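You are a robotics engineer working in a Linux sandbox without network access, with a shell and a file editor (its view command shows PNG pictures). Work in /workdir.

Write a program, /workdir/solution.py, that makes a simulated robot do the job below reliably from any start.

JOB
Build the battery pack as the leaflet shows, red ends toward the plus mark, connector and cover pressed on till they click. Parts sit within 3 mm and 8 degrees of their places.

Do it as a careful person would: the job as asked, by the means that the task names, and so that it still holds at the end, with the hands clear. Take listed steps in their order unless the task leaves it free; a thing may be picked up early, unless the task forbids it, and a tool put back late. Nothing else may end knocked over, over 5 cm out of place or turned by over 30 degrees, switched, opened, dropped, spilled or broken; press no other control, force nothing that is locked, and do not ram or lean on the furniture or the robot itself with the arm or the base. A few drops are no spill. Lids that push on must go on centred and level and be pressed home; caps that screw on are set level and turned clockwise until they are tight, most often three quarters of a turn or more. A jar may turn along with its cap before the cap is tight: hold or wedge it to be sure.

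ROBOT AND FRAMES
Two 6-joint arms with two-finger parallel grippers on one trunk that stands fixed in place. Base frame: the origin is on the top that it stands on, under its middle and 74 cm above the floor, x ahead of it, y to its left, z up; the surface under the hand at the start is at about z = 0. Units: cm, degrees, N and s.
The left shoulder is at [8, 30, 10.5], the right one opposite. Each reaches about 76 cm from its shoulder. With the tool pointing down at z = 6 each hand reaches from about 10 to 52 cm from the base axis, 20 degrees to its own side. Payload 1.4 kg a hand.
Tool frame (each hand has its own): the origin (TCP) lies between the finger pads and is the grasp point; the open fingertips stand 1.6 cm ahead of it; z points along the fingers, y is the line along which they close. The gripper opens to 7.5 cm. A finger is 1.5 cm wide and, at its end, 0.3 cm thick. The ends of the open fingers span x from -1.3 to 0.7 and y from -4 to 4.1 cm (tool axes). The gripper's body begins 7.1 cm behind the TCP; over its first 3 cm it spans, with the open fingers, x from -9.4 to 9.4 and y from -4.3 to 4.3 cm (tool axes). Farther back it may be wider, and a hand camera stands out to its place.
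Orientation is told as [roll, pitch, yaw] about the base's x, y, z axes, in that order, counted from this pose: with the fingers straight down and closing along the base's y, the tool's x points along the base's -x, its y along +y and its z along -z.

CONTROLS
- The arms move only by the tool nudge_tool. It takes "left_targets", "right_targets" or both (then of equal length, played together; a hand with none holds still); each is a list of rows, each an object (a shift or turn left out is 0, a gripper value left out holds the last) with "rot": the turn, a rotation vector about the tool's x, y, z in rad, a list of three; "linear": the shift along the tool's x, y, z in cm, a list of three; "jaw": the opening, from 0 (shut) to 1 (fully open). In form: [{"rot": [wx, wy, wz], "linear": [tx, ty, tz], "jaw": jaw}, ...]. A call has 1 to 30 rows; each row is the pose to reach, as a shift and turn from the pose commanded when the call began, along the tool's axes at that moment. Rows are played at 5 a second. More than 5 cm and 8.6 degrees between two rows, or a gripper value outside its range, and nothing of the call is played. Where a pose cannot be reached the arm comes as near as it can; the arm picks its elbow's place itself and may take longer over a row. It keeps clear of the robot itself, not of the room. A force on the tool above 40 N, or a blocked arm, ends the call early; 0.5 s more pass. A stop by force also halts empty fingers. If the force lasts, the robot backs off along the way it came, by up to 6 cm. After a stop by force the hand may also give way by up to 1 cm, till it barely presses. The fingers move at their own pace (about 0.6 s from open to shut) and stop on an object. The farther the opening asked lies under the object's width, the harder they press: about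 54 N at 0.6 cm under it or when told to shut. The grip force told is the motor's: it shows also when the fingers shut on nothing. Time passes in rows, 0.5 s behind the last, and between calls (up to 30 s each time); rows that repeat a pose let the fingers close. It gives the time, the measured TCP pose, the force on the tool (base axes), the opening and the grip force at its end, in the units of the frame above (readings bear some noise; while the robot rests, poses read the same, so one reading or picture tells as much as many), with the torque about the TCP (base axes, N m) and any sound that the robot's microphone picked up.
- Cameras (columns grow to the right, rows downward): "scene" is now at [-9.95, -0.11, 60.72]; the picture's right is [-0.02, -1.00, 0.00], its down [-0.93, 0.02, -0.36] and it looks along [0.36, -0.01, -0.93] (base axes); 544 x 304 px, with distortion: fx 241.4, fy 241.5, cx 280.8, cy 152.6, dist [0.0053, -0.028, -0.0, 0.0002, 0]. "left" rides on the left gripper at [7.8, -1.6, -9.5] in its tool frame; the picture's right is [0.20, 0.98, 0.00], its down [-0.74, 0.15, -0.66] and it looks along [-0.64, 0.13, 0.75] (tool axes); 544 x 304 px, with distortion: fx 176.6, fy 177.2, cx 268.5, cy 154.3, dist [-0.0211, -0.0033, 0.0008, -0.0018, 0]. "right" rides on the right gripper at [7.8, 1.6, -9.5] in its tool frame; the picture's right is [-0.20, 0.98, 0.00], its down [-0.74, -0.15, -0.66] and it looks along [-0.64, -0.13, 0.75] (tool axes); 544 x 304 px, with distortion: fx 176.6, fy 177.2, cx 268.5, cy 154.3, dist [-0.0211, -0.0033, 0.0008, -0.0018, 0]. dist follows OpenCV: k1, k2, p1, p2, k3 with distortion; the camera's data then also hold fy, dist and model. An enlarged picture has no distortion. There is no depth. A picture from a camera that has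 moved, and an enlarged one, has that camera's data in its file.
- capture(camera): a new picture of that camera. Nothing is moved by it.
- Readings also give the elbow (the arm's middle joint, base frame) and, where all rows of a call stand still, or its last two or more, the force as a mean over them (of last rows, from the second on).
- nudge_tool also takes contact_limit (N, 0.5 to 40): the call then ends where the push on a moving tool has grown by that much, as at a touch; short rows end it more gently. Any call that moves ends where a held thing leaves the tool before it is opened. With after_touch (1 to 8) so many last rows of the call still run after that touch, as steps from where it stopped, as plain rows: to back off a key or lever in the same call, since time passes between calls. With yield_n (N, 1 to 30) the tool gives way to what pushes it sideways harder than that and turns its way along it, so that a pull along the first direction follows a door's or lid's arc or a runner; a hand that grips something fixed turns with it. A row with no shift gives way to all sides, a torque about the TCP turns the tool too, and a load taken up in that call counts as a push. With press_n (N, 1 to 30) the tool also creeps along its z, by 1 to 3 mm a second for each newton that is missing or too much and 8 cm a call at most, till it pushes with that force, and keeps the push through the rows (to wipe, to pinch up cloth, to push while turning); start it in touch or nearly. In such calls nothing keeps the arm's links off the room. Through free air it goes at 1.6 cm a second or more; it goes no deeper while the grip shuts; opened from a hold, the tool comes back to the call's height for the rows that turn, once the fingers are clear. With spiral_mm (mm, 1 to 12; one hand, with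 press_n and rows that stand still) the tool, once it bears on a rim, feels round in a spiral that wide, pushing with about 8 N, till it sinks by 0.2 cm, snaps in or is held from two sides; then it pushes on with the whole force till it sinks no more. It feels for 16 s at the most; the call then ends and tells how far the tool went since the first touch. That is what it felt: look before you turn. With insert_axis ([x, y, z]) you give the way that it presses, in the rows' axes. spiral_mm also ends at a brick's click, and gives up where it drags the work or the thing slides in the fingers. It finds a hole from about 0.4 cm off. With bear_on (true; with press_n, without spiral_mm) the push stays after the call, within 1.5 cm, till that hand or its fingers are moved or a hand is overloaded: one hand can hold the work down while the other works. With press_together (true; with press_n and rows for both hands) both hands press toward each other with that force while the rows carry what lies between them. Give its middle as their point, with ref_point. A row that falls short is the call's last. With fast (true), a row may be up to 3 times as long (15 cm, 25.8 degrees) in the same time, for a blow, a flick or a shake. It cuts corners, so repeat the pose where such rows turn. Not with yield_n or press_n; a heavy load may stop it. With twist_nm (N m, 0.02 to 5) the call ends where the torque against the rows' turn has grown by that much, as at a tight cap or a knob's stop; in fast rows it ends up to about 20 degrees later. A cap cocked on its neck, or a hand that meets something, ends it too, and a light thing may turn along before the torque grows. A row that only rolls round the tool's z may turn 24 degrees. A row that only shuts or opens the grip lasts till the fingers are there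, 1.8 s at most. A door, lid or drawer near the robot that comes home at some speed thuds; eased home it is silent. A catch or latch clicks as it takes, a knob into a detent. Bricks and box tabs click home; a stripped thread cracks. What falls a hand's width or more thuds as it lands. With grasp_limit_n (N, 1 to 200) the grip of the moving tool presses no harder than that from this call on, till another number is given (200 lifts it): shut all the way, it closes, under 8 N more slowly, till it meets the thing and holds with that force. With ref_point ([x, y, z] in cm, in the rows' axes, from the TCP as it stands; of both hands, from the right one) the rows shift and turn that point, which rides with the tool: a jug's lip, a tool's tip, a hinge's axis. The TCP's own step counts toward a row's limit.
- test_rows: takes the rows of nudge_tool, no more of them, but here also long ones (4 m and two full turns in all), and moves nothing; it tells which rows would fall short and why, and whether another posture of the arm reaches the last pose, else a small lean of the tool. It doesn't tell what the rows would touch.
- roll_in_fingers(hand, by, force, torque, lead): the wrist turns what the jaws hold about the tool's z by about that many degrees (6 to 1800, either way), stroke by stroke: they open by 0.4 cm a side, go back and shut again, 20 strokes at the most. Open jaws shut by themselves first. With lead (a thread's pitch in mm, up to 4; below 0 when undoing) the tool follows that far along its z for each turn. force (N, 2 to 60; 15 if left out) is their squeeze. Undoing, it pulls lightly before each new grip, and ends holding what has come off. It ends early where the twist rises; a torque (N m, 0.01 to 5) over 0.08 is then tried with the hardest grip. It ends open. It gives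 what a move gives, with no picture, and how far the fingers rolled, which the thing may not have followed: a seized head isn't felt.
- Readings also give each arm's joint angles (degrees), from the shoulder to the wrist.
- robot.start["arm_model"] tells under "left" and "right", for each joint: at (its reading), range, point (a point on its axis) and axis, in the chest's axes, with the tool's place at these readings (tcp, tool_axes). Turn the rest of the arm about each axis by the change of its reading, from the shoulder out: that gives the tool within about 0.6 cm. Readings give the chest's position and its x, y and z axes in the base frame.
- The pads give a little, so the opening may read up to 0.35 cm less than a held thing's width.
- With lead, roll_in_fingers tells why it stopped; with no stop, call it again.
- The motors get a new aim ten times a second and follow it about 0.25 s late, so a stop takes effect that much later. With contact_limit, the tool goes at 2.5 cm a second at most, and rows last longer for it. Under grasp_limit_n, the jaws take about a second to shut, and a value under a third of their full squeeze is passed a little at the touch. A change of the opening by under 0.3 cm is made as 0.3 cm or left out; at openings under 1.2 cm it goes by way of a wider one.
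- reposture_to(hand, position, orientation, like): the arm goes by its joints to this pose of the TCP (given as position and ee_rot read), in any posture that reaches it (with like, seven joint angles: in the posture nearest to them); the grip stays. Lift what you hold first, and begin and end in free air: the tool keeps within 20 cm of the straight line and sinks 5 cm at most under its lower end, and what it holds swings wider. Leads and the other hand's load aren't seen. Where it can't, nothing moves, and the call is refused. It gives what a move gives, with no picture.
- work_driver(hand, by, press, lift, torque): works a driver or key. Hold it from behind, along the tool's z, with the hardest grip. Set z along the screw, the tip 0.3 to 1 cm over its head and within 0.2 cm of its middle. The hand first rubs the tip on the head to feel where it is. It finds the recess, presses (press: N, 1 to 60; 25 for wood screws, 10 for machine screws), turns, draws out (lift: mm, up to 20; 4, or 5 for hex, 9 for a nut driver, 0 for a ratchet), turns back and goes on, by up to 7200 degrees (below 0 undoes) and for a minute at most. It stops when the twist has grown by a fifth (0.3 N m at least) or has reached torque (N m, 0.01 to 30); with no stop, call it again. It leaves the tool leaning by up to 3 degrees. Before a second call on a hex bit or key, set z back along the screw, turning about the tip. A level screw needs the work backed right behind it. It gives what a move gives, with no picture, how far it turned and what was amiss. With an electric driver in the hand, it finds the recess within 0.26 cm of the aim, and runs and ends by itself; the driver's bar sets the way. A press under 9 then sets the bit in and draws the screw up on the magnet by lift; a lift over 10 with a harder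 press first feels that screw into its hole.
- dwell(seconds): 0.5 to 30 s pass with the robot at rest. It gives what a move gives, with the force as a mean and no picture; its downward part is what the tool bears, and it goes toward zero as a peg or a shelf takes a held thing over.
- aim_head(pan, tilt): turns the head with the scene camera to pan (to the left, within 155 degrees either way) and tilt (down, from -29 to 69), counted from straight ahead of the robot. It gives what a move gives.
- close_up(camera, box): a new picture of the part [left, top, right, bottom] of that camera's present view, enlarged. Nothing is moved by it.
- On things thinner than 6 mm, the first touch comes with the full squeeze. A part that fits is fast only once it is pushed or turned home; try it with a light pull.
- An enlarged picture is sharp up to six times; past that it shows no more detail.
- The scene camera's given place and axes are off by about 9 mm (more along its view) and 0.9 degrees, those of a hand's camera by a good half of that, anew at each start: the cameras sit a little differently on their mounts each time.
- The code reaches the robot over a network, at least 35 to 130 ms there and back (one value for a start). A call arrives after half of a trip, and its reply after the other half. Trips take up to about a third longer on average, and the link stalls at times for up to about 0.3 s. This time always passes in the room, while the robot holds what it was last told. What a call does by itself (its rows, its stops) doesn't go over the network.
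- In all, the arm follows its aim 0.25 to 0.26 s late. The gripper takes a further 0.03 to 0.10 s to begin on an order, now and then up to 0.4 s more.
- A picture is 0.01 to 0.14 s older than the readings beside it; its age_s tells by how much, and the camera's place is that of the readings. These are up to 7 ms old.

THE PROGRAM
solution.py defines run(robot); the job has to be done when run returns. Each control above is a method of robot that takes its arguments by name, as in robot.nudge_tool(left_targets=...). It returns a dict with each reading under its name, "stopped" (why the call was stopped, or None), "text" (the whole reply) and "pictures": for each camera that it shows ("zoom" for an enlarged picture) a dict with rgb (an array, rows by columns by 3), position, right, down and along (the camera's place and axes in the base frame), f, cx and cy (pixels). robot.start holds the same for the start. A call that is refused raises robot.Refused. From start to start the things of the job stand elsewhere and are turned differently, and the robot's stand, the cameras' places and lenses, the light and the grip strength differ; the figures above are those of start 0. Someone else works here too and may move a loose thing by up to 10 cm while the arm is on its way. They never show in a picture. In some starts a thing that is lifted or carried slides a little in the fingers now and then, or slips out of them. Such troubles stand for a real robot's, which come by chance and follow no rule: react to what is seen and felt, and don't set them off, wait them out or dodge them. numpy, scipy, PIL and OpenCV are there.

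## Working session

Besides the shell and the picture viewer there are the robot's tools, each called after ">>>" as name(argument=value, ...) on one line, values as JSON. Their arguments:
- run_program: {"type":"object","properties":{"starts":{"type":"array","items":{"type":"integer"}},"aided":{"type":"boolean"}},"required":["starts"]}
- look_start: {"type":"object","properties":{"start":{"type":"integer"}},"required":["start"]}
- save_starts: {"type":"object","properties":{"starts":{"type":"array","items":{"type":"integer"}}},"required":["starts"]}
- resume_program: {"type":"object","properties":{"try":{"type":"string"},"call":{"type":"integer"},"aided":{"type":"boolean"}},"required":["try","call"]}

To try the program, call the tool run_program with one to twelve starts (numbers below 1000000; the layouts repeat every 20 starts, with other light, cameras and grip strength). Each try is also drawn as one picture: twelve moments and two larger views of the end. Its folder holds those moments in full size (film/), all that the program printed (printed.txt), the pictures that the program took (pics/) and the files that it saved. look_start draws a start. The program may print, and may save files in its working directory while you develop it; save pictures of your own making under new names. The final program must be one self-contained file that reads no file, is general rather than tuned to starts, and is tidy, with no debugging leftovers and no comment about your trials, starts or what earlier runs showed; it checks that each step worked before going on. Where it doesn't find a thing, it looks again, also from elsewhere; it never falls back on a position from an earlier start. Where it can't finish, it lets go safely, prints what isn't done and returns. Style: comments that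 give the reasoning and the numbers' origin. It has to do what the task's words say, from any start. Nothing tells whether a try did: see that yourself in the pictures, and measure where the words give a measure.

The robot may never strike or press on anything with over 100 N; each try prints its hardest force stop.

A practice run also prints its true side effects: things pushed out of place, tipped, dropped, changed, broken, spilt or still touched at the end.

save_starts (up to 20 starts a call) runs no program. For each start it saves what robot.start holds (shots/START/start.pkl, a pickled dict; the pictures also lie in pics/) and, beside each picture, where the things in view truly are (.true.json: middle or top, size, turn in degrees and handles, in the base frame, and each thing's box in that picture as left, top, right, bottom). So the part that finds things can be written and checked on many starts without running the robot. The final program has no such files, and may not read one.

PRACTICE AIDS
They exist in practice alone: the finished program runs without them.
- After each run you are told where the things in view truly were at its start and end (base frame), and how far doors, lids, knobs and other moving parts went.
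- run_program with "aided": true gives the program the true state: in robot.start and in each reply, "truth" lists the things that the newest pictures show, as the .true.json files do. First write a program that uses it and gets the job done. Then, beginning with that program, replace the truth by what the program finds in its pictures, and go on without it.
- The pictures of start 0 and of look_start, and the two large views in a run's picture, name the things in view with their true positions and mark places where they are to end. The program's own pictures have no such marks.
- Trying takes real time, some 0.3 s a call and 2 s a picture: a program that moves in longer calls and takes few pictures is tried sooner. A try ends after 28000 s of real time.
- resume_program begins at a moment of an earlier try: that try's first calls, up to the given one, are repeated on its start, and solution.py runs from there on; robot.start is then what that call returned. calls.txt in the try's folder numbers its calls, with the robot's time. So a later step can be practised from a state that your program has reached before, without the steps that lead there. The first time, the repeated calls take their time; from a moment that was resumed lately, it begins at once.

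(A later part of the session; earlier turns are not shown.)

```bash
cd /workdir; cat dev/src/30_arm.py
```

```text
# -------------------------------------------------------------------------------- arms

JOINTS = [0, 1, 3, 4, 5, 6]         # the third of the seven readings belongs to no joint
FULL_GAP, WIDE = 7.5, 7.2
# Joints 2 to 5 with the hand pointing down, 12 cm up and 24 or 15 cm from the arm's base.
DRAWN_IN = np.array([[2.6, 103, 74.3, 90], [-17.2, 120.3, 76.9, 90]])
PARKED = np.r_[-65, DRAWN_IN[0], 0]         # swung outward, clear of the head's view


def skew(vectors):
    return np.cross(np.eye(3), vectors[..., None, :])


class Linkage:
    """An arm's joints as the robot reads them. Works on whole stacks of poses."""

    def __init__(self, start, side):
        model, chest = start["arm_model"][side], start["chest position"]
        self.at, self.range, self.points, axes = (
            np.array(model[key])[JOINTS] for key in ("at", "range", "point", "axis"))
        self.points, self.axes = self.points + chest, unit(axes)
        self.tool = frame(np.add(model["tcp"], chest),
                          Rotation.from_matrix(np.transpose(model["tool_axes"])).as_matrix())

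    def forward(self, joints):
        """The tool's poses, and their shift and turn for a degree of each joint."""
        change = np.radians(joints - self.at)[..., None, None]
        cross = skew(self.axes)
        links = np.tile(np.eye(4), joints.shape + (1, 1))
        links[..., :3, :3] += np.sin(change) * cross + (1 - np.cos(change)) * (cross @ cross)
        links[..., :3, 3] = self.points - (links[..., :3, :3] @ self.points[..., None])[..., 0]
        for i in range(1, 6):
            links[:, i] = links[:, i - 1] @ links[:, i]
        poses = links[:, 5] @ self.tool
        axes = (links[..., :3, :3] @ self.axes[..., None])[..., 0]
        points = (links[..., :3, :3] @ self.points[..., None])[..., 0] + links[..., :3, 3]
        shifts = np.radians(np.cross(axes, poses[:, None, :3, 3] - points))
        return poses, np.concatenate([shifts, axes], 2).transpose(0, 2, 1)

    def inverse(self, goals):
        """Joint angles for the goals, and the degrees left to the nearest joint's end
        (below 0 where a goal is out of reach)."""
        offset = goals[:, :2, 3] - self.points[0, :2]
        bearing = np.degrees(np.arctan2(offset[:, 1], offset[:, 0]))
        yaw = np.degrees(np.arctan2(-goals[:, 0, 1], goals[:, 1, 1]))
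        joints = np.tile([0., 25, 85, 60, 90, 0], (len(goals), 1))
        sense = np.sign(self.axes[0, 2])        # the left arm is the right one's mirror image
        joints[:, 0], joints[:, 5] = sense * bearing, sense * ((bearing - yaw + 180) % 360 - 180)
        weight = np.array([1, 1, 1, .3, .3, .3])        # a degree counts as 3 mm
        for _ in range(25):
            poses, jacobian = self.forward(joints)
            miss, jacobian = between(poses, goals) * weight, jacobian * weight[:, None]
            back = jacobian.transpose(0, 2, 1)
            step = np.linalg.solve(back @ jacobian + 1e-4 * np.eye(6), back @ miss[..., None])
            step = step[..., 0] / np.maximum(1, np.abs(step).max(1) / 15)
            joints = np.clip(joints + step, *self.range.T)
            if np.abs(step).max() < 1e-3:
                break
        room = np.minimum(joints - self.range[:, 0], self.range[:, 1] - joints).min(1)
        return joints, np.where(norm(miss, axis=1) < .02, room, -1)


class Arm:
    """One arm: where its hand truly is, and how to bring it somewhere."""

    # What the readings may be off by: the base's place, each joint's zero, the hand's seat
    # on the wrist, and the sag of the three lifting joints for 30 cm of reach.
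    DOUBT = np.r_[1.5, 1.5, .2, 1.5, 1, 1.5, 3, 2.5, 2.5, .4, .4, .3, .7, .7, 1, .5, .5, .5]
    PLAY = np.array([.07, .07, .07, .15, .15, .15])         # left over by the gears' play

    def __init__(self, rig, side):
        self.rig, self.side = rig, side
        self.linkage = Linkage(rig.readings, side)
        self.commanded = self.read
        self.mount = inv(self.read) @ camera_pose(rig.readings["pictures"][side])
        self.stiffness, self.evidence = np.diag(1 / self.DOUBT ** 2), np.zeros(len(self.DOUBT))
        self.last_joints, self.last_rest = self.joints, np.zeros(6)
        self.load = self.grip = None        # the held part, and its pose in the tool frame
        self.met_jig = False

    # -- readings

    def reading(self, name):
        return self.rig.readings[f"{self.side}_{name}"]

    @property
    def read(self):
        axes = Rotation.from_euler("xyz", self.reading("ee_rot"), degrees=True).as_matrix()
        return frame(self.reading("position"), axes @ np.diag([-1, 1, -1]))

    @property
    def joints(self):
        return np.array(self.reading("joint angles"))[JOINTS]

    @property
    def gap(self):
        return self.reading("finger_gap")

    def grips(self, width):
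        """The pads give by up to 0.35 cm, and empty fingers shut to nothing."""
        return max(width - .4, .05) < self.gap < width + .25

    def unload(self):
        """Gives the held part, as lying where the hand has it now."""
        part, self.load = self.load, None
        part.pose = self.hand @ self.grip
        return part

    # -- from readings to the truth and back

    def error_terms(self, joints):
        poses, jacobian = self.linkage.forward(joints)
        seat = np.zeros_like(jacobian)
        seat[:, :3, :3] = seat[:, 3:, 3:] = poses[:, :3, :3]
        reach = norm(poses[:, :2, 3] - self.linkage.points[0, :2], axis=1)[:, None, None]
        base = np.broadcast_to(np.eye(6, 3), (len(joints), 6, 3))
        return np.concatenate([base, jacobian, seat, jacobian[..., 1:4] * (reach / 30 - 1)], 2)

    def error(self, joints):
        """Shift and turn from the read to the true hand. What the fitted terms left
        unexplained at the last look still holds nearby."""
        near = np.exp(-.5 * np.sum(((joints - self.last_joints) / 15) ** 2, 1))
        fitted = np.linalg.solve(self.stiffness, self.evidence)
        return self.error_terms(joints) @ fitted + near[:, None] * self.last_rest

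    def learn(self, true_hand):
        """Takes in where a look at the jig has shown the hand to be."""
        joints = self.joints[None]
        terms, seen = self.error_terms(joints)[0], between(self.read, inv(self.rig.base) @ true_hand)
        # A second look from the same posture tells nothing new about the terms.
        if not self.evidence.any() or norm(joints - self.last_joints) > 6:
            self.stiffness += terms.T @ (terms / self.PLAY[:, None] ** 2)
            self.evidence += terms.T @ (seen / self.PLAY ** 2)
        self.last_joints = joints[0]
        self.last_rest = seen - terms @ np.linalg.solve(self.stiffness, self.evidence)

    def move_origin(self, by):
        """Takes in that the TCP lies elsewhere than thought, seen from the hand's camera."""
        self.mount = frame(-by) @ self.mount
        self.evidence += self.stiffness[:, 9:12] @ by       # the terms of the hand's seat

    @property
    def hand(self):
        return self.rig.base @ moved(self.read, self.error(self.joints[None])[0])

    @property
    def fingers(self):
        return fingers_shape(round(max(self.gap, 0), 2)), self.hand

    @property
    def tips(self):
        return carry(self.hand, hand_points(self.gap)[0])

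    @property
    def limbs(self):
        """The arm's rough bulk, for what it hides from the head's camera."""
        wrist = carry(self.read, np.array([[-4.4, 0, -24], [-2, 0, -2]]))
        ends = [self.linkage.points[1], np.array(self.reading("elbow")), *wrist]
        return Shape([rod(a, b, 7) for a, b in zip(ends, ends[1:])]), self.rig.base

    def look(self, points=None, zoom=1.):
        return self.rig.look(self.side, self.hand @ self.mount, points, zoom)

    def hands_at(self, joints):
        return self.rig.base @ moved(self.linkage.forward(joints)[0], self.error(joints))

    def solve(self, hands):
        """Readings, joint angles and room to the joints' ends with the hand at these poses."""
        readings = goals = inv(self.rig.base) @ hands
        joints, room = self.linkage.inverse(goals)
        for _ in range(2):
            readings = moved(goals, -self.error(joints))
            joints, room = self.linkage.inverse(readings)
        return readings, joints, room

    # -- moving

    def rows(self, poses, longest=(4.5, 8)):
        """Poses on straight lines from the commanded pose through the given ones."""
        rows = [self.commanded]
        for pose in poses:
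            start, step = rows[-1], between(rows[-1], pose)
            count = int(np.ceil(max(norm(step[:3]) / longest[0], norm(step[3:]) / longest[1], 1)))
            rows += [moved(start, step * (i + 1) / count) for i in range(count)]
        return rows[1:]

    def targets(self, rows, gap=None):
        jaw = {} if gap is None else {"jaw": float(np.clip(gap / FULL_GAP, 0, 1))}
        steps = between(np.eye(4), inv(self.commanded) @ np.array(rows))
        return {f"{self.side}_targets": [
            {"linear": step[:3].tolist(), "rot": np.radians(step[3:]).tolist(), **jaw}
            for step in steps]}

    def play(self, poses, gap=None, longest=(4.5, 8), **options):
        """Commands read poses; true if nothing stopped the arm short of the last one."""
        rows = self.rows(poses, longest)
        while rows:
            batch, rows = rows[:30], rows[30:]
            reply = self.rig.call("nudge_tool", **self.targets(batch, gap), **options)
            stopped = reply["stopped"] or "as far as the arm can" in reply["text"]
            self.commanded = batch[-1]
            if stopped:
                self.relax()
            if self.load and gap is None and not self.grips(self.load.kind.span(inv(self.grip))):
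                part = self.unload()
                raise Trouble(f"the {part.kind.name} has slipped out of the fingers", part)
            if stopped:
                return False
        return True

    def relax(self):
        """Commands the pose that is read. That takes the force off whatever the hand bears
        on; and after a press or a stop it is the only way to know the command again."""
        self.commanded = self.read
        try:
            self.rig.call("reposture_to", hand=self.side, position=self.reading("position"),
                          orientation=self.reading("ee_rot"), like=self.reading("joint angles"))
        except self.rig.robot.Refused:
            pass

    def set_gap(self, gap, **options):
        self.play([self.commanded] * 2, gap, **options)

    def shift(self, by, gap=None, **options):
        """A straight move from the commanded pose."""
        return self.play([shifted(self.commanded, np.asarray(by) @ self.rig.base[:3, :3])],
                         gap, **options)

    def trim(self, hand, tolerance=.05):
        """Brings the hand exactly to a pose nearby.

        A joint sticks up to 0.5 degrees short of its aim and then jumps, so the aim is
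        moved on by most of what is missing till the readings agree.
        """
        goal = self.solve(hand[None])[0][0]
        lead = between(goal, self.commanded)
        for attempt in range(7):
            miss = between(self.read, goal)
            if norm(miss[:2]) < tolerance and abs(miss[2]) < .18 and norm(miss[3:]) < .45:
                break
            lead = np.clip(lead + .7 * miss, -.6, .6) if attempt or norm(miss[:3]) < .6 else 0 * miss
            if not self.play([moved(goal, lead)] * 2, longest=(.8, 4)):
                raise Trouble("the hand was stopped short of its place")
        note("   trimmed", between(self.read, goal)) if norm(between(self.read, goal)[:3]) > .25 else 0
        if norm(between(self.read, goal)[:3]) > .7:
            self.relax()
            raise Trouble("something holds the hand off its place")


class Rig:
    """The robot: its calls, its newest readings and its cameras."""

    def __init__(self, robot):
        self.robot, self.readings = robot, dict(robot.start)
        self.cameras = robot.start["pictures"]
        self.tints = {name: table_colour(picture) for name, picture in self.cameras.items()}
        self.base, self.latched = HERE, False
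        # A picture that shows too little can leave the sums without a solution: a ValueError.
        self.mishaps = Trouble, robot.Refused, ValueError
        self.arms = [Arm(self, side) for side in ("left", "right")]

    def partner(self, arm):
        return self.arms[1 - self.arms.index(arm)]

    def call(self, name, **arguments):
        reply = getattr(self.robot, name)(**arguments)
        self.readings.update(reply)
        # A catch snaps as it takes and pops as it lets go.
        for sound in re.findall("snap|click|pop", "".join(re.findall("heard:.*", reply["text"]))):
            self.latched = sound != "pop"
        return reply

    def look(self, camera, pose=None, points=None, zoom=1.):
        """A view from the camera at this pose, enlarged round the points (or all over)."""
        wide = self.cameras[camera]
        size = np.array(wide["rgb"].shape[1::-1], float)
        low, high, extent = np.zeros(2), size, size / zoom
        boxes = [[*low, *high]] if points is None and zoom > 1 else []
        if points is not None:
            local = carry(inv(pose), points)
            flat = np.clip(local[:, :2] / np.maximum(local[:, 2:], .1), -1.8, 1.8)
            flat *= 1 + wide["dist"][0] * np.sum(flat ** 2, 1, keepdims=True)
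            pixels = np.clip(wide["f"] * flat + (wide["cx"], wide["cy"]), 0, size)
            low, high = pixels.min(0), pixels.max(0)
        # As few tiles as cover it, overlapping by a twentieth.
        count = np.ceil(np.maximum((high - low) / extent - .05, .01) / .95 - 1e-6).astype(int)
        places = [(a + b) / 2 + (np.arange(n) - (n - 1) / 2) * .95 * e - e / 2
                  for a, b, n, e in zip(low, high, count, extent)]
        for corner in itertools.product(*places):
            corner = np.clip(corner, 0, size - extent)
            boxes.append([*corner, *(corner + extent)])
        tiles = [self.call("close_up", camera=camera, box=list(map(float, box)))["pictures"]["zoom"]
                 for box in boxes]
        picture = stitched(tiles)
        pixels = picture["rgb"][::5, ::5].reshape(-1, 3) / self.tints[camera]
        bare = pixels[(norm(chroma(pixels), axis=1) < .06) & (pixels[:, 1] > .7), 1]
        level = np.percentile(bare, 65) if len(bare) > len(pixels) / 20 else 1.2
        return View(picture, self.tints[camera] * level,
                    self.base @ camera_pose(tiles[0]) if pose is None else pose)
```

```bash
cd /workdir; sed -n 1,470p dev/src/40_job.py
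```

```text
# ------------------------------------------------------------------------------- parts

SAFE = 4.6          # what travels stays this high; the pack reaches to 3.3
AMPLE = 2.2         # opened so much wider than a part, the fingers clear the lugs that hold it
TROUBLES = 20       # so many, and the job is given up
# Where a part is tried, along and across its seat; the lead-ins catch 0.12 to each side.
TAPS = [(0, 0), (0, 0), (-.14, 0), (.14, 0), (0, .16), (0, -.16), (-.28, 0), (.28, 0),
        (-.14, .16), (.14, -.16), (-.14, -.16), (.14, .16)]
# A small sinking circle helps a part down the lead-ins; the soft arm follows only part of it.
WIGGLE = [(.4 * np.cos(a) * (i < 8), .4 * np.sin(a) * (i < 8), -.06 * i)
          for i, a in enumerate(np.arange(9) * np.pi / 4)]
HALF_TURN, TOPPLE, BACK = turn(180 * Z), turn(90 * X), frame(-7 * Z)


class Kind:
    """A sort of part: how to know it, hold it and set it in.

    depth: how far the fingertips reach down its sides. slides: places for them along it,
    toward the camera, the best first. entry: the height that its foot has to clear.
    proud: felt to stay higher than this over its seat, it has caught on a wall.
    room: how much wider than the part the fingers may open at the seat. catch: how high
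    its catch, if it has one, holds it over its seat till it is pressed.
    """

    def __init__(self, name, shape, key, depth, slides, entry, proud, room=.8, catch=0, keyed=False):
        self.name, self.shape, self.key, self.entry, self.proud = name, shape, key, entry, proud
        self.release, self.catch = shape.size[1] + room, catch
        self.turns = np.array([HERE] if keyed else [HERE, HALF_TURN])
        self.width, self.halo = shape.size[1], Shape([centred(shape.size + .4, WHITE)])
        holds = [(yaw, slide, .5 * rank) for yaw in (0, 180) for rank, slide in enumerate(slides)]
        if shape.size[0] < 5:       # a short part can be shifted about by its ends, too
            holds += [(90, 0, 1), (-90, 0, 1)]
        grasps, costs = [], []
        for (yaw, slide, cost), lean in itertools.product(holds, (0, 8, -8, 16, -16, 25, -25, 34, -34)):
            # Leaning about the closing line gains reach; the tip's lower corner keeps its depth.
            height = shape.high[2] - depth + np.ptp(TIP_X) / 2 * abs(np.sin(np.radians(lean)))
            grasps.append(turn(yaw * Z) @ frame((slide, 0, height), np.diag([1, -1, -1]))
                          @ turn(lean * Y) @ frame(-TIP_MIDDLE))
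            costs.append(cost + (lean / 14) ** 2)
        self.grasps, self.costs = np.array(grasps), np.array(costs)
        self.endwise = np.abs(self.grasps[:, 0, 1]) > .5
        self.upright, self.forms = self, [self]
        if shape.size[2] > 2 * self.width:
            # A thin part topples when it falls. Flat, it is a kind of its own, and is held by
            # an end to leave room for the other hand.
            end = shape.size[0] / 2 - .6
            flat = Kind(name, shape.posed(TOPPLE), key, self.width - .05, (end, -end), entry, proud)
            flat.upright = self
            self.forms.append(flat)

    def span(self, grasp):
        """The part's size between the fingers."""
        return np.abs(grasp[:3, 1]) @ self.shape.size

    def opening(self, grasp, wider=AMPLE):
        return min(self.span(grasp) + wider, WIDE)

    def raised(self, poses, height=SAFE):
        """The poses with the part's foot at a height."""
        foot = carry(poses, self.shape.box)[..., 2].min(-1)
        return shifted(poses, np.maximum(height - foot, 0)[..., None] * Z)


class Part:
    def __init__(self, kind, pose):
        self.kind, self.pose = kind, pose
        self.home = pose            # where it last stood free


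BOARD = Kind("board", board_shape(), GREEN, .72, (0, 2.4, -2.4, 4.5, -4.5), RIM, .5)
PLATES = {name: Kind(f"{name} plate", plate_shape(colour), colour, .72, (0, .6, -.6), RIM, .5)
          for name, colour in (("blue", BLUE), ("white", WHITE), ("red", RED))}
CELL = Kind("cell", cell_shape(), TEAL, 1.22, (0, .8, -.8), FLOOR + 1.8, .85, room=.35, keyed=True)
CONNECTOR = Kind("connector", connector_shape(), YELLOW, .7, (0, .5, -.5), SOCKET_RIM, .4, catch=.15)
COVER = Kind("cover", cover_shape(), RED, .85, (0, 2, 4, -2, 6), FLOOR + 1.8, .6, catch=.15, keyed=True)

# The leaflet's steps, each with its parts and their seats. The plus mark is at -y.
TO_PLUS = turn(-90 * Z)
STEPS = [
    [Part(BOARD, frame((BOARD_X, 0, FLOOR + .9)) @ TO_PLUS)],
    [Part(PLATES[name], frame((-.365, PLATE_PITCH * place, FLOOR + .9)))
     for name, place in (("blue", 1.5), ("white", .5), ("white", -.5), ("red", -1.5))],
    [Part(CELL, frame((RIB_X + CHANNEL_PITCH * x, PLATE_PITCH * y, FLOOR + .9)) @ TO_PLUS)
     for x in (.5, -.5) for y in (1, 0, -1)],
    [Part(CONNECTOR, frame((0, SOCKET_Y, FLOOR + .8)))],
    [Part(COVER, frame((0, 0, RIM + .6)) @ TO_PLUS)],
]


def things(parts):
    return [(part.kind.shape, part.pose) for part in parts]


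def clearance(group, points, far=3.):
    """The least room between a set of points (or each of several sets) and a group of things."""
    return np.min([shape.clearance(pose, points, far).min(-1) for shape, pose in group], 0)


def surest(fits):
    return max(fits, key=lambda fit: fit.quality)


def around(shape, pose, margin):
    return carry(pose, shape.box + margin * np.sign(shape.box))


# --------------------------------------------------------------------------------- job

class Job:
    def __init__(self, robot):
        self.rig = Rig(robot)
        self.open = [seat for step in STEPS for seat in step]
        self.loose, self.built = [], []
        self.unchecked = None       # seat, arm and hand pose of a part just set in
        self.pads, self.leaflets = [], []
        self.clearings = None       # the bare table round each point of TABLE_GRID
        self.busy = None
        self.head_mount = None      # from the head camera's read pose to its true one
        self.failures = []          # arms and hand poses that have gone wrong
        self.stray = None           # a part that may lie anyhow near its pose
        self.phantoms = []          # parts that a close look didn't find where they seemed to be

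    def others(self, *but):
        """Everything on the table that is known."""
        return [(JIG, HERE), *self.pads, *things(p for p in self.loose + self.built if p not in but)]

    @property
    def tall(self):
        return [*self.leaflets, (ROBOT, self.rig.base)]

    # -- looking

    def find_jig(self, view):
        """Fixes the frame on the jig, and learns the head camera's mount from it."""
        search, told = Search(view, [TABLE_TOP]), view.pose
        search.hide([arm.limbs for arm in self.rig.arms])
        found = search.find(JIG, JIG_BLUE, lambda p: norm(p, axis=1) < 75)
        if not found or found[0][1] < .6:
            raise Trouble("the jig isn't to be seen")
        fit = Fit(JIG, found[0][0], [view], [], (.7, .7, 1, .03, .03, 1.5), reaches=(14, 6, 2.5))
        # The camera's own place is the less sure one: the jig stands on the table.
        sight = fit.pose[:3, 3] - view.eye
        self.rig.base = inv(shifted(fit.pose, -sight * fit.pose[2, 3] / sight[2]))
        view.pose = inv(fit.pose) @ told
        self.head_mount = inv(self.rig.base @ told) @ view.pose
        self.pads, self.leaflets = list(search.pads()), list(search.leaflets())

    def survey(self):
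        """Looks over the table with the head's camera."""
        self.park()
        self.rig.call("aim_head", pan=0, tilt=60)
        view = self.rig.look("scene", zoom=2.85)
        if self.head_mount is None:
            self.find_jig(view)
        else:
            view.pose = view.pose @ self.head_mount
        self.loose = []
        self.clearings = self.collect(view, [arm.limbs for arm in self.rig.arms]).clearings(TABLE_GRID)

    def fit_loose(self, kind, guess, view, others, doubt=1):
        """Fits a part that rests on its foot; the long cover may lie aslant on a mat's edge."""
        spread = (.3, .3, .3, .03, 1.5, 2) if kind is COVER else (.2, .2, .003, .03, .2, 3)
        reach = max(doubt * view.f / norm(guess[:3, 3] - view.eye) / 2, 5)
        return Fit(kind.shape, guess, [view], others, np.multiply(spread, (doubt, doubt, 1, 1, 1, 1)),
                   guess, (reach, max(reach / 3, 4), 2.5))

    def identify(self, search, kind, region, others):
        """Fits of a kind in a view, the surest first. Their merit is the share of colour
        times the share of edges that fit."""
        found = []
        # Shade can hide a white plate's end, so plates are also tried farther along.
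        slides = (0, 1, -1, 2, -2) if kind.key == WHITE else (0,)
        for pose, share in search.find(kind.shape, kind.key, region)[:9]:
            fit = surest(self.fit_loose(kind, guess, search.view, others)
                         for guess in pose @ frame(np.outer(slides, X)))
            found.append((share * fit.quality, fit))
        note("   identify", kind.name, [(round(float(m), 2), *p.pose[:2, 3].round(1).tolist()) for m, p in found])
        return sorted(found, key=lambda f: -f[0])

    def collect(self, view, hidden):
        """Adds the parts that are still wanted and that a view shows."""
        search = Search(view, [TABLE_TOP, *self.pads])
        search.hide([*hidden, (JIG, HERE), *self.tall, *things(self.built)])
        # Large parts first: their red and white is then not taken for a plate's.
        for kind in (COVER, CELL, BOARD, CONNECTOR, *PLATES.values()):
            search.hide([(p.kind.halo, p.pose) for p in self.loose])
            count = sum(seat.kind is kind for seat in self.open) - len(self.known(kind))
            if count > 0:
                found = self.identify(search, kind, self.near_work, self.others())
                self.loose += [Part(kind, fit.pose) for merit, fit in found
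                               if self.credible(kind, fit.pose, merit)][:count]
        return search

    def credible(self, kind, pose, merit):
        """Even in shade a part shows half its colour and half its edges. More is asked where
        a close look has found nothing before, and nothing can stand inside the jig."""
        doubts = sum(p.kind is kind and norm(between(p.pose, pose)[:3]) < 3 for p in self.phantoms)
        outside = JIG.clearance(HERE, carry(pose, kind.shape.box)).min() > -.3
        return outside and merit > .24 + .1 * doubts

    def look_round(self, arm):
        self.collect(arm.look(zoom=1.9), [arm.fingers, self.rig.partner(arm).limbs])

    def known(self, kind):
        return [part for part in self.loose if part.kind is kind]

    def taken(self, kind, pose, but=None):
        """Whether another part of the kind is known to be at a pose."""
        return any(part.kind is kind and norm(between(part.pose, pose)[:3]) < 1.3
                   for part in self.loose + self.built if part is not but)

    def comb(self, kind):
        """Looks for a part with the hands' cameras, from all round each arm's foot."""
        for arm, swing in itertools.product(self.rig.arms, (130, 90, 50, 10, -30)):
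            self.park(but=arm)
            self.swing(arm, np.r_[swing, DRAWN_IN[1], 0])
            self.look_round(arm)
            if self.known(kind):
                return
        missed = [part for part in self.phantoms if part.kind is kind]
        raise Trouble(f"no {kind.name} is to be seen", *missed[-1:])

    def near_work(self, points):
        return (norm(points, axis=1) < 46) & (carry(inv(self.rig.base), points)[:, 0] > -8)

    def calibrate(self, arm):
        """Finds where the hand's camera sits, from the fingers in its picture."""
        for gap, spread, reaches in ((7., (.4, .4, .3, .5, .5, .5), (40, 16, 6, 3)),
                                     (1.5, (.1, .1, .05, .1, .1, .1), (8, 3))):
            arm.set_gap(gap)
            shape, hand = arm.fingers
            view = arm.look(carry(hand, np.array(list(itertools.product(
                (-3, 1.5), (-gap / 2 - 2, gap / 2 + 2), (-3, 2.5))))), 2.3)
            fit = Fit(shape, hand, [view], self.others(), spread, frame(hand[:3, 3]), reaches)
            if fit.quality < .3:
                raise Trouble("the fingers aren't to be made out")
            arm.mount = inv(fit.pose) @ view.pose

    def anchor(self, arm, view):
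        """Corrects a hand camera's view by the jig in it; gives the hand's true pose."""
        shape, sway, others = JIG, np.repeat((.3, 1), 3), self.others()[1:]
        if self.open[0].kind is COVER:
            # The cover's edges look like the case's, and the strip left to see tells little.
            shape, sway, others = BED, .4 * sway, [(CASE, HERE), *others]

        def fitted(doubt, reaches):
            hand = view.pose @ inv(arm.mount)
            held = [(arm.load.kind.shape, hand @ arm.grip)] if arm.load else []
            return Fit(shape, HERE, [view], [(arm.fingers[0], hand), *held, *others],
                       doubt * sway, frame(hand[:3, 3]), reaches)

        fit = fitted(1, (16, 6, 3))
        if fit.quality < .55:       # the case's many parallel edges can be taken for each other
            fit = surest([fit, fitted(2, (32, 12, 6, 3))])
        view.pose = inv(fit.pose) @ view.pose
        fit = fitted(.2, (2.5,))
        view.pose = inv(fit.pose) @ view.pose
        if fit.quality < .25:
            raise Trouble("the jig isn't to be made out")
        return view.pose @ inv(arm.mount)

    def sight_jig(self, arm, view):
        arm.learn(self.anchor(arm, view))

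    def touch_jig(self, arm):
        """Pictures tell the fingers' distance from the camera to 3 mm only. A look while
        they stand on the case's floor tells it better."""
        poses = np.array([seat.pose for seat in STEPS[2]])
        cost = self.efforts(arm, CELL, CELL.grasps, poses, []) + CELL.costs
        place, grasp = np.unravel_index(cost.argmin(), cost.shape)
        hand = poses[place] @ CELL.grasps[grasp]
        self.travel(arm, shifted(hand, 3 * Z), 0)
        self.sight_jig(arm, self.look_at_tips(arm))
        arm.trim(shifted(hand, .8 * Z), .1)
        arm.shift(-2.4 * Z, longest=(.4, 8))
        view = self.look_at_tips(arm)
        hand = self.anchor(arm, view)
        tip = min(carry(hand, hand_points(0)[0]), key=lambda point: point[2])
        ray = tip - view.eye
        note("   touch", round(tip[2] - FLOOR, 2))
        if abs(tip[2] - FLOOR) < .6:
            arm.move_origin(ray / ray[2] * (FLOOR - tip[2]) @ hand[:3, :3])
        arm.relax()
        self.rise(arm)

    def meet_jig(self, arm):
        """An arm's first looks at the jig, from three postures, teach it its errors."""
        stands = np.array([frame((x, y, 10)) @ turn(yaw * Z) @ turn((180 + lean) * Y)
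                           for x, y, yaw, lean in itertools.product(
                               (-12, -4, 0), (-9, 0, 9), range(-90, 91, 30), (0, -15, -30))])
        cameras = stands @ arm.mount
        cost = np.array([angle(c[:3, 2], -c[:3, 3]) for c in cameras]) / 10
        # The black fingers are measured at the first stand, clear of the black case and cover.
        eyes, tips = cameras[:, None, :3, 3], carry(stands, np.array([(0, 0, TIP), (-3, 0, -2)]))
        ground = eyes + (tips - eyes) * eyes[..., 2:] / (eyes - tips)[..., 2:]
        dark = [(JIG, HERE), *things(p for p in self.loose if p.kind is COVER)]
        shaded = clearance(dark, ground) < 4
        for first in (True, False, False):
            _, joints, room = arm.solve(stands)
            best = np.argmin(cost + 100 * (room < 6) + 20 * first * shaded)
            self.travel(arm, stands[best])
            if first:
                self.calibrate(arm)
                view = arm.look()
                found = Search(view, [TABLE_TOP]).find(JIG, JIG_BLUE, lambda p: norm(p, axis=1) < 20)
                if not found:
                    raise Trouble("the hand's camera doesn't see the jig")
                view = arm.rig.look(arm.side, inv(found[0][0]) @ view.pose, around(JIG, HERE, 1), 1.8)
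                view.pose = inv(Fit(JIG, HERE, [view], [], (.4, .4, .6, 3, 3, 2),
                                    reaches=(24, 10, 4)).pose) @ view.pose
            else:
                view = arm.look(around(JIG, HERE, 0), 1.8)
            self.sight_jig(arm, view)
            cost += 6 * np.exp(-(norm(joints - joints[best], axis=1) / 50) ** 2)
        self.touch_jig(arm)
        arm.met_jig = True

    def sight_part(self, arm, part, view):
        """Finds a loose part's pose anew in a view of the hand's camera: by its colours, and
        by its edges alone, as a face in the arm's shadow loses its colour. True if it lies
        about where it was thought to; otherwise its grasp has to be planned again."""
        kind, before, others = part.kind, part.pose, [arm.fingers, *self.others(part)]
        search = Search(view, [TABLE_TOP, *self.pads])
        search.hide([arm.fingers])
        found = self.identify(search, kind, lambda p: kind.shape.clearance(before, p) < 2, others)
        fits = [fit for _, fit in found if not self.taken(kind, fit.pose, but=part)]
        fit = surest([*fits[:1], self.fit_loose(kind, before, view, others, 2.5)])
        note("   sighted", [round(float(f.quality), 2) for f in (*fits[:1], fit)], between(before, fit.pose))
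        if fit.quality > .35:
            part.pose = max(fit.pose @ kind.turns, key=lambda p: p[:3, 0] @ before[:3, 0])
            return norm(between(before, part.pose) / (2.5, 2.5, 2.5, 15, 15, 15)) < 1
        count = len(self.known(kind))
        self.loose.remove(part)
        self.phantoms.append(part)
        self.look_round(arm)
        if len(self.known(kind)) < count:
            raise Trouble(f"the {kind.name} isn't where it was")
        return False

    def sight_load(self, arm, view, first=False):
        """Finds how the held part sits in the fingers. One view tells too little of its depth
        and pitch; those are kept as they were when it was taken. Between the pads it can only
        slide along, so a later look moves it across only if that fits much better."""
        kind, pose = arm.load.kind, arm.hand @ arm.grip
        closing, up = arm.hand[:3, 1], pose[:3, 2]
        pivot = frame(carry(arm.hand, (TIP - .3) * Z), np.c_[np.cross(closing, up), closing, up])
        free, slid = (Fit(kind.shape, pose, [view], [arm.fingers, *self.others()], spread, pivot)
                      for spread in ((.15, .04, .003, .03, .03, .3), (.2, .002, .003, .02, .02, .02)))
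        fit = free if first or free.quality > slid.quality + .2 else slid
        note("   load q%.2f" % fit.quality, fit.step[:6], "FREE" * (fit is free and not first))
        if fit.quality < .1:
            raise Trouble(f"the {kind.name} isn't to be made out in the fingers")
        arm.grip = inv(arm.hand) @ fit.pose

    def still_there(self, arm, part):
        """A last look from right over a part: someone else may have moved it meanwhile."""
        view = self.look_at_tips(arm, part.kind)
        fit = self.fit_loose(part.kind, part.pose, view, [arm.fingers, *self.others(part)])
        note("   last %s q%.2f n%d" % (part.kind.name, fit.quality, fit.count), between(part.pose, fit.pose))
        return fit.quality > .1

    def look_at_tips(self, arm, kind=CELL):
        """One picture of the fingertips, a part's near half and what lies round them."""
        half = min(kind.shape.size[0] / 2, 5.5)
        return arm.look(carry(arm.hand, np.array([(half + 1, 0, 2), (-1, 0, 2)])), 2.)

    # -- planning

    def efforts(self, arm, kind, grasps, poses, obstacles, wider=AMPLE):
        """What each grasp costs at each pose; without end where it can't be had."""
        hands = (poses[:, None] @ grasps).reshape(-1, 4, 4)
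        above = (kind.raised(poses)[:, None] @ grasps).reshape(-1, 4, 4)
        readings, joints, room = arm.solve(np.vstack([hands, above]))
        room = room.reshape(2, -1).min(0)
        cost = np.where(room > 3, np.maximum(10 - room, 0) / 4, np.inf)
        # With the elbow bent by over 135 degrees the gripper comes close to its own arm.
        cost += np.maximum(joints[:len(hands), 2] - 135, 0) / 2
        for failed, hand in self.failures:
            if failed is arm:
                cost += 5 * np.exp(-np.sum((between(hands, hand) / (3, 3, 3, 25, 25, 25)) ** 2, 1))
        able = np.flatnonzero(np.isfinite(cost))
        opened = [hand_points(kind.opening(grasp, wider)) for grasp in grasps]
        fingers, body = (np.array(points)[able % len(grasps)] for points in zip(*opened))
        for at, points, keep, group in (
                (hands, fingers, .4, [*obstacles, *self.leaflets]),
                (hands, body, 1.5, [*obstacles, *self.leaflets, TABLE_TOP]),
                (readings, np.hstack([fingers, body]), 1., [(ROBOT, HERE)])):
            clear = clearance(group, carry(at[able], points), keep + 1.5)
            cost[able] += np.where(clear > keep - 1, 12 * np.maximum(keep - clear, 0), np.inf)
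        # The robot halts its hand up to 2 cm short of its own body, so more room there is better.
        cost[able] += 2 * np.maximum(2.5 - clear, 0)
        return cost.reshape(len(poses), -1)

    def clear_places(self, part):
        """Poses in which a part could stand on the bare table, the nearest to the jig first."""
        shape = part.kind.shape
        # The fingers want 2 cm round it; the table counts as clear along its middle line.
        line = np.linspace(-.5, .5, 7)[:, None] * shape.size[0] * X
        spots = TABLE_GRID[::2, ::6][self.clearings[::2, ::6] > 2 + shape.size[1] / 2]
        turns = turn(np.arange(0, 360, 45)[:, None] * Z)
        poses = (frame(spots - shape.low[2] * Z)[:, None] @ turns).reshape(-1, 4, 4)
        lines = carry(poses, line)
        cells = np.round(lines - TABLE_GRID[0, 0])[..., :2].astype(int)
        cells = np.clip(cells, 0, np.subtract(self.clearings.shape, 1))
        room = self.clearings[cells[..., 0], cells[..., 1]].min(1)
        poses = poses[np.minimum(room, clearance(self.others(part), lines, 5)) > 2 + shape.size[1] / 2]
        return poses[np.argsort(norm(poses[:, :2, 3], axis=1), kind="stable")][:240]

    def plan(self, seats):
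        """The arm, the part, the grasp, the seat and the pose to go on with. Parts of a kind
        are shared out among their seats so that as many as can go straight in. Where none
        can, the seat is None and the pose a place on the table from which the part can."""
        kind = seats[0].kind
        seats = [seat for seat in seats if seat.kind is kind]
        parts = self.known(kind)

        def costs(poses, obstacles):        # by pose, arm and grasp
            return np.stack([self.efforts(arm, kind, kind.grasps, np.array(poses), obstacles)
                             for arm in self.rig.arms], 1)

        taking = np.vstack([costs([part.pose], self.others(part)) for part in parts]) + kind.costs
        taking += [[.3 * (arm is not self.busy)] for arm in self.rig.arms]
        seating = np.array([costs(seat.pose @ kind.turns, []) for seat in seats])
        seating[..., kind.endwise] = np.inf
        direct = taking[:, None, None] + seating
        least = np.minimum(direct.min((2, 3, 4)), 1e3)
        p, s = min(zip(*linear_sum_assignment(least)), key=lambda pair: least[pair])
        if least[p, s] > 10 and len(places := self.clear_places(parts[p])):
            resting = costs(places, self.others(parts[p]))
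            onward = (resting + kind.costs + seating[s].min(0)).min((1, 2), keepdims=True)
            detour = taking[p] + resting + onward
            if detour.min() + 6 < least[p, s]:
                place, a, g = np.unravel_index(detour.argmin(), detour.shape)
                return self.rig.arms[a], parts[p], kind.grasps[g], None, places[place]
        if least[p, s] == 1e3:
            raise Trouble(f"no grasp brings the {kind.name} to its seat")
        t, a, g = np.unravel_index(direct[p, s].argmin(), direct[p, s].shape)
        return self.rig.arms[a], parts[p], kind.grasps[g], seats[s], seats[s].pose @ kind.turns[t]

    # -- moving

    def swing(self, arm, end, gap=None):
        """Takes the arm to joint angles: straight, or drawn in to pass what stands tall."""
        start = arm.joints
        points = np.vstack(hand_points(arm.gap))
        if arm.load:
            points = np.vstack([points, carry(arm.grip, arm.load.kind.shape.box)])
        routes = []
        for share, via in ((0, 0), (.5, 0), (1, 0), (1, 1)):
            stops = np.array([start, start, end, end])
            stops[1:3, 1:5] += share * (DRAWN_IN[via] - stops[1:3, 1:5])
            joints = np.vstack([np.linspace(a, b, int(norm(b - a) / 5) + 2)[1:]
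                                for a, b in zip(stops, stops[1:]) if norm(b - a) > 0] + [end])
            swept = carry(arm.hands_at(joints), points)
            lowest = swept[..., 2].min(1)
            lift = np.maximum(min(SAFE, lowest[-1]) - lowest, 0)[:, None] * Z
            clear = clearance(self.tall, swept + lift[:, None]).min()
            routes.append((min(clear, 2.5) - .1 * share, shifted(arm.linkage.forward(joints)[0], lift)))
        poses = max(routes, key=lambda route: route[0])[1]
        if not arm.play(list(poses), gap):
            raise Trouble("the arm was stopped on its way")

    def travel(self, arm, hand, gap=None):
        self.park(but=arm)
        _, (end,), (room,) = arm.solve(hand[None])
        if room < 0:
            raise Trouble("a pose is out of reach")
        self.swing(arm, end, gap)
```

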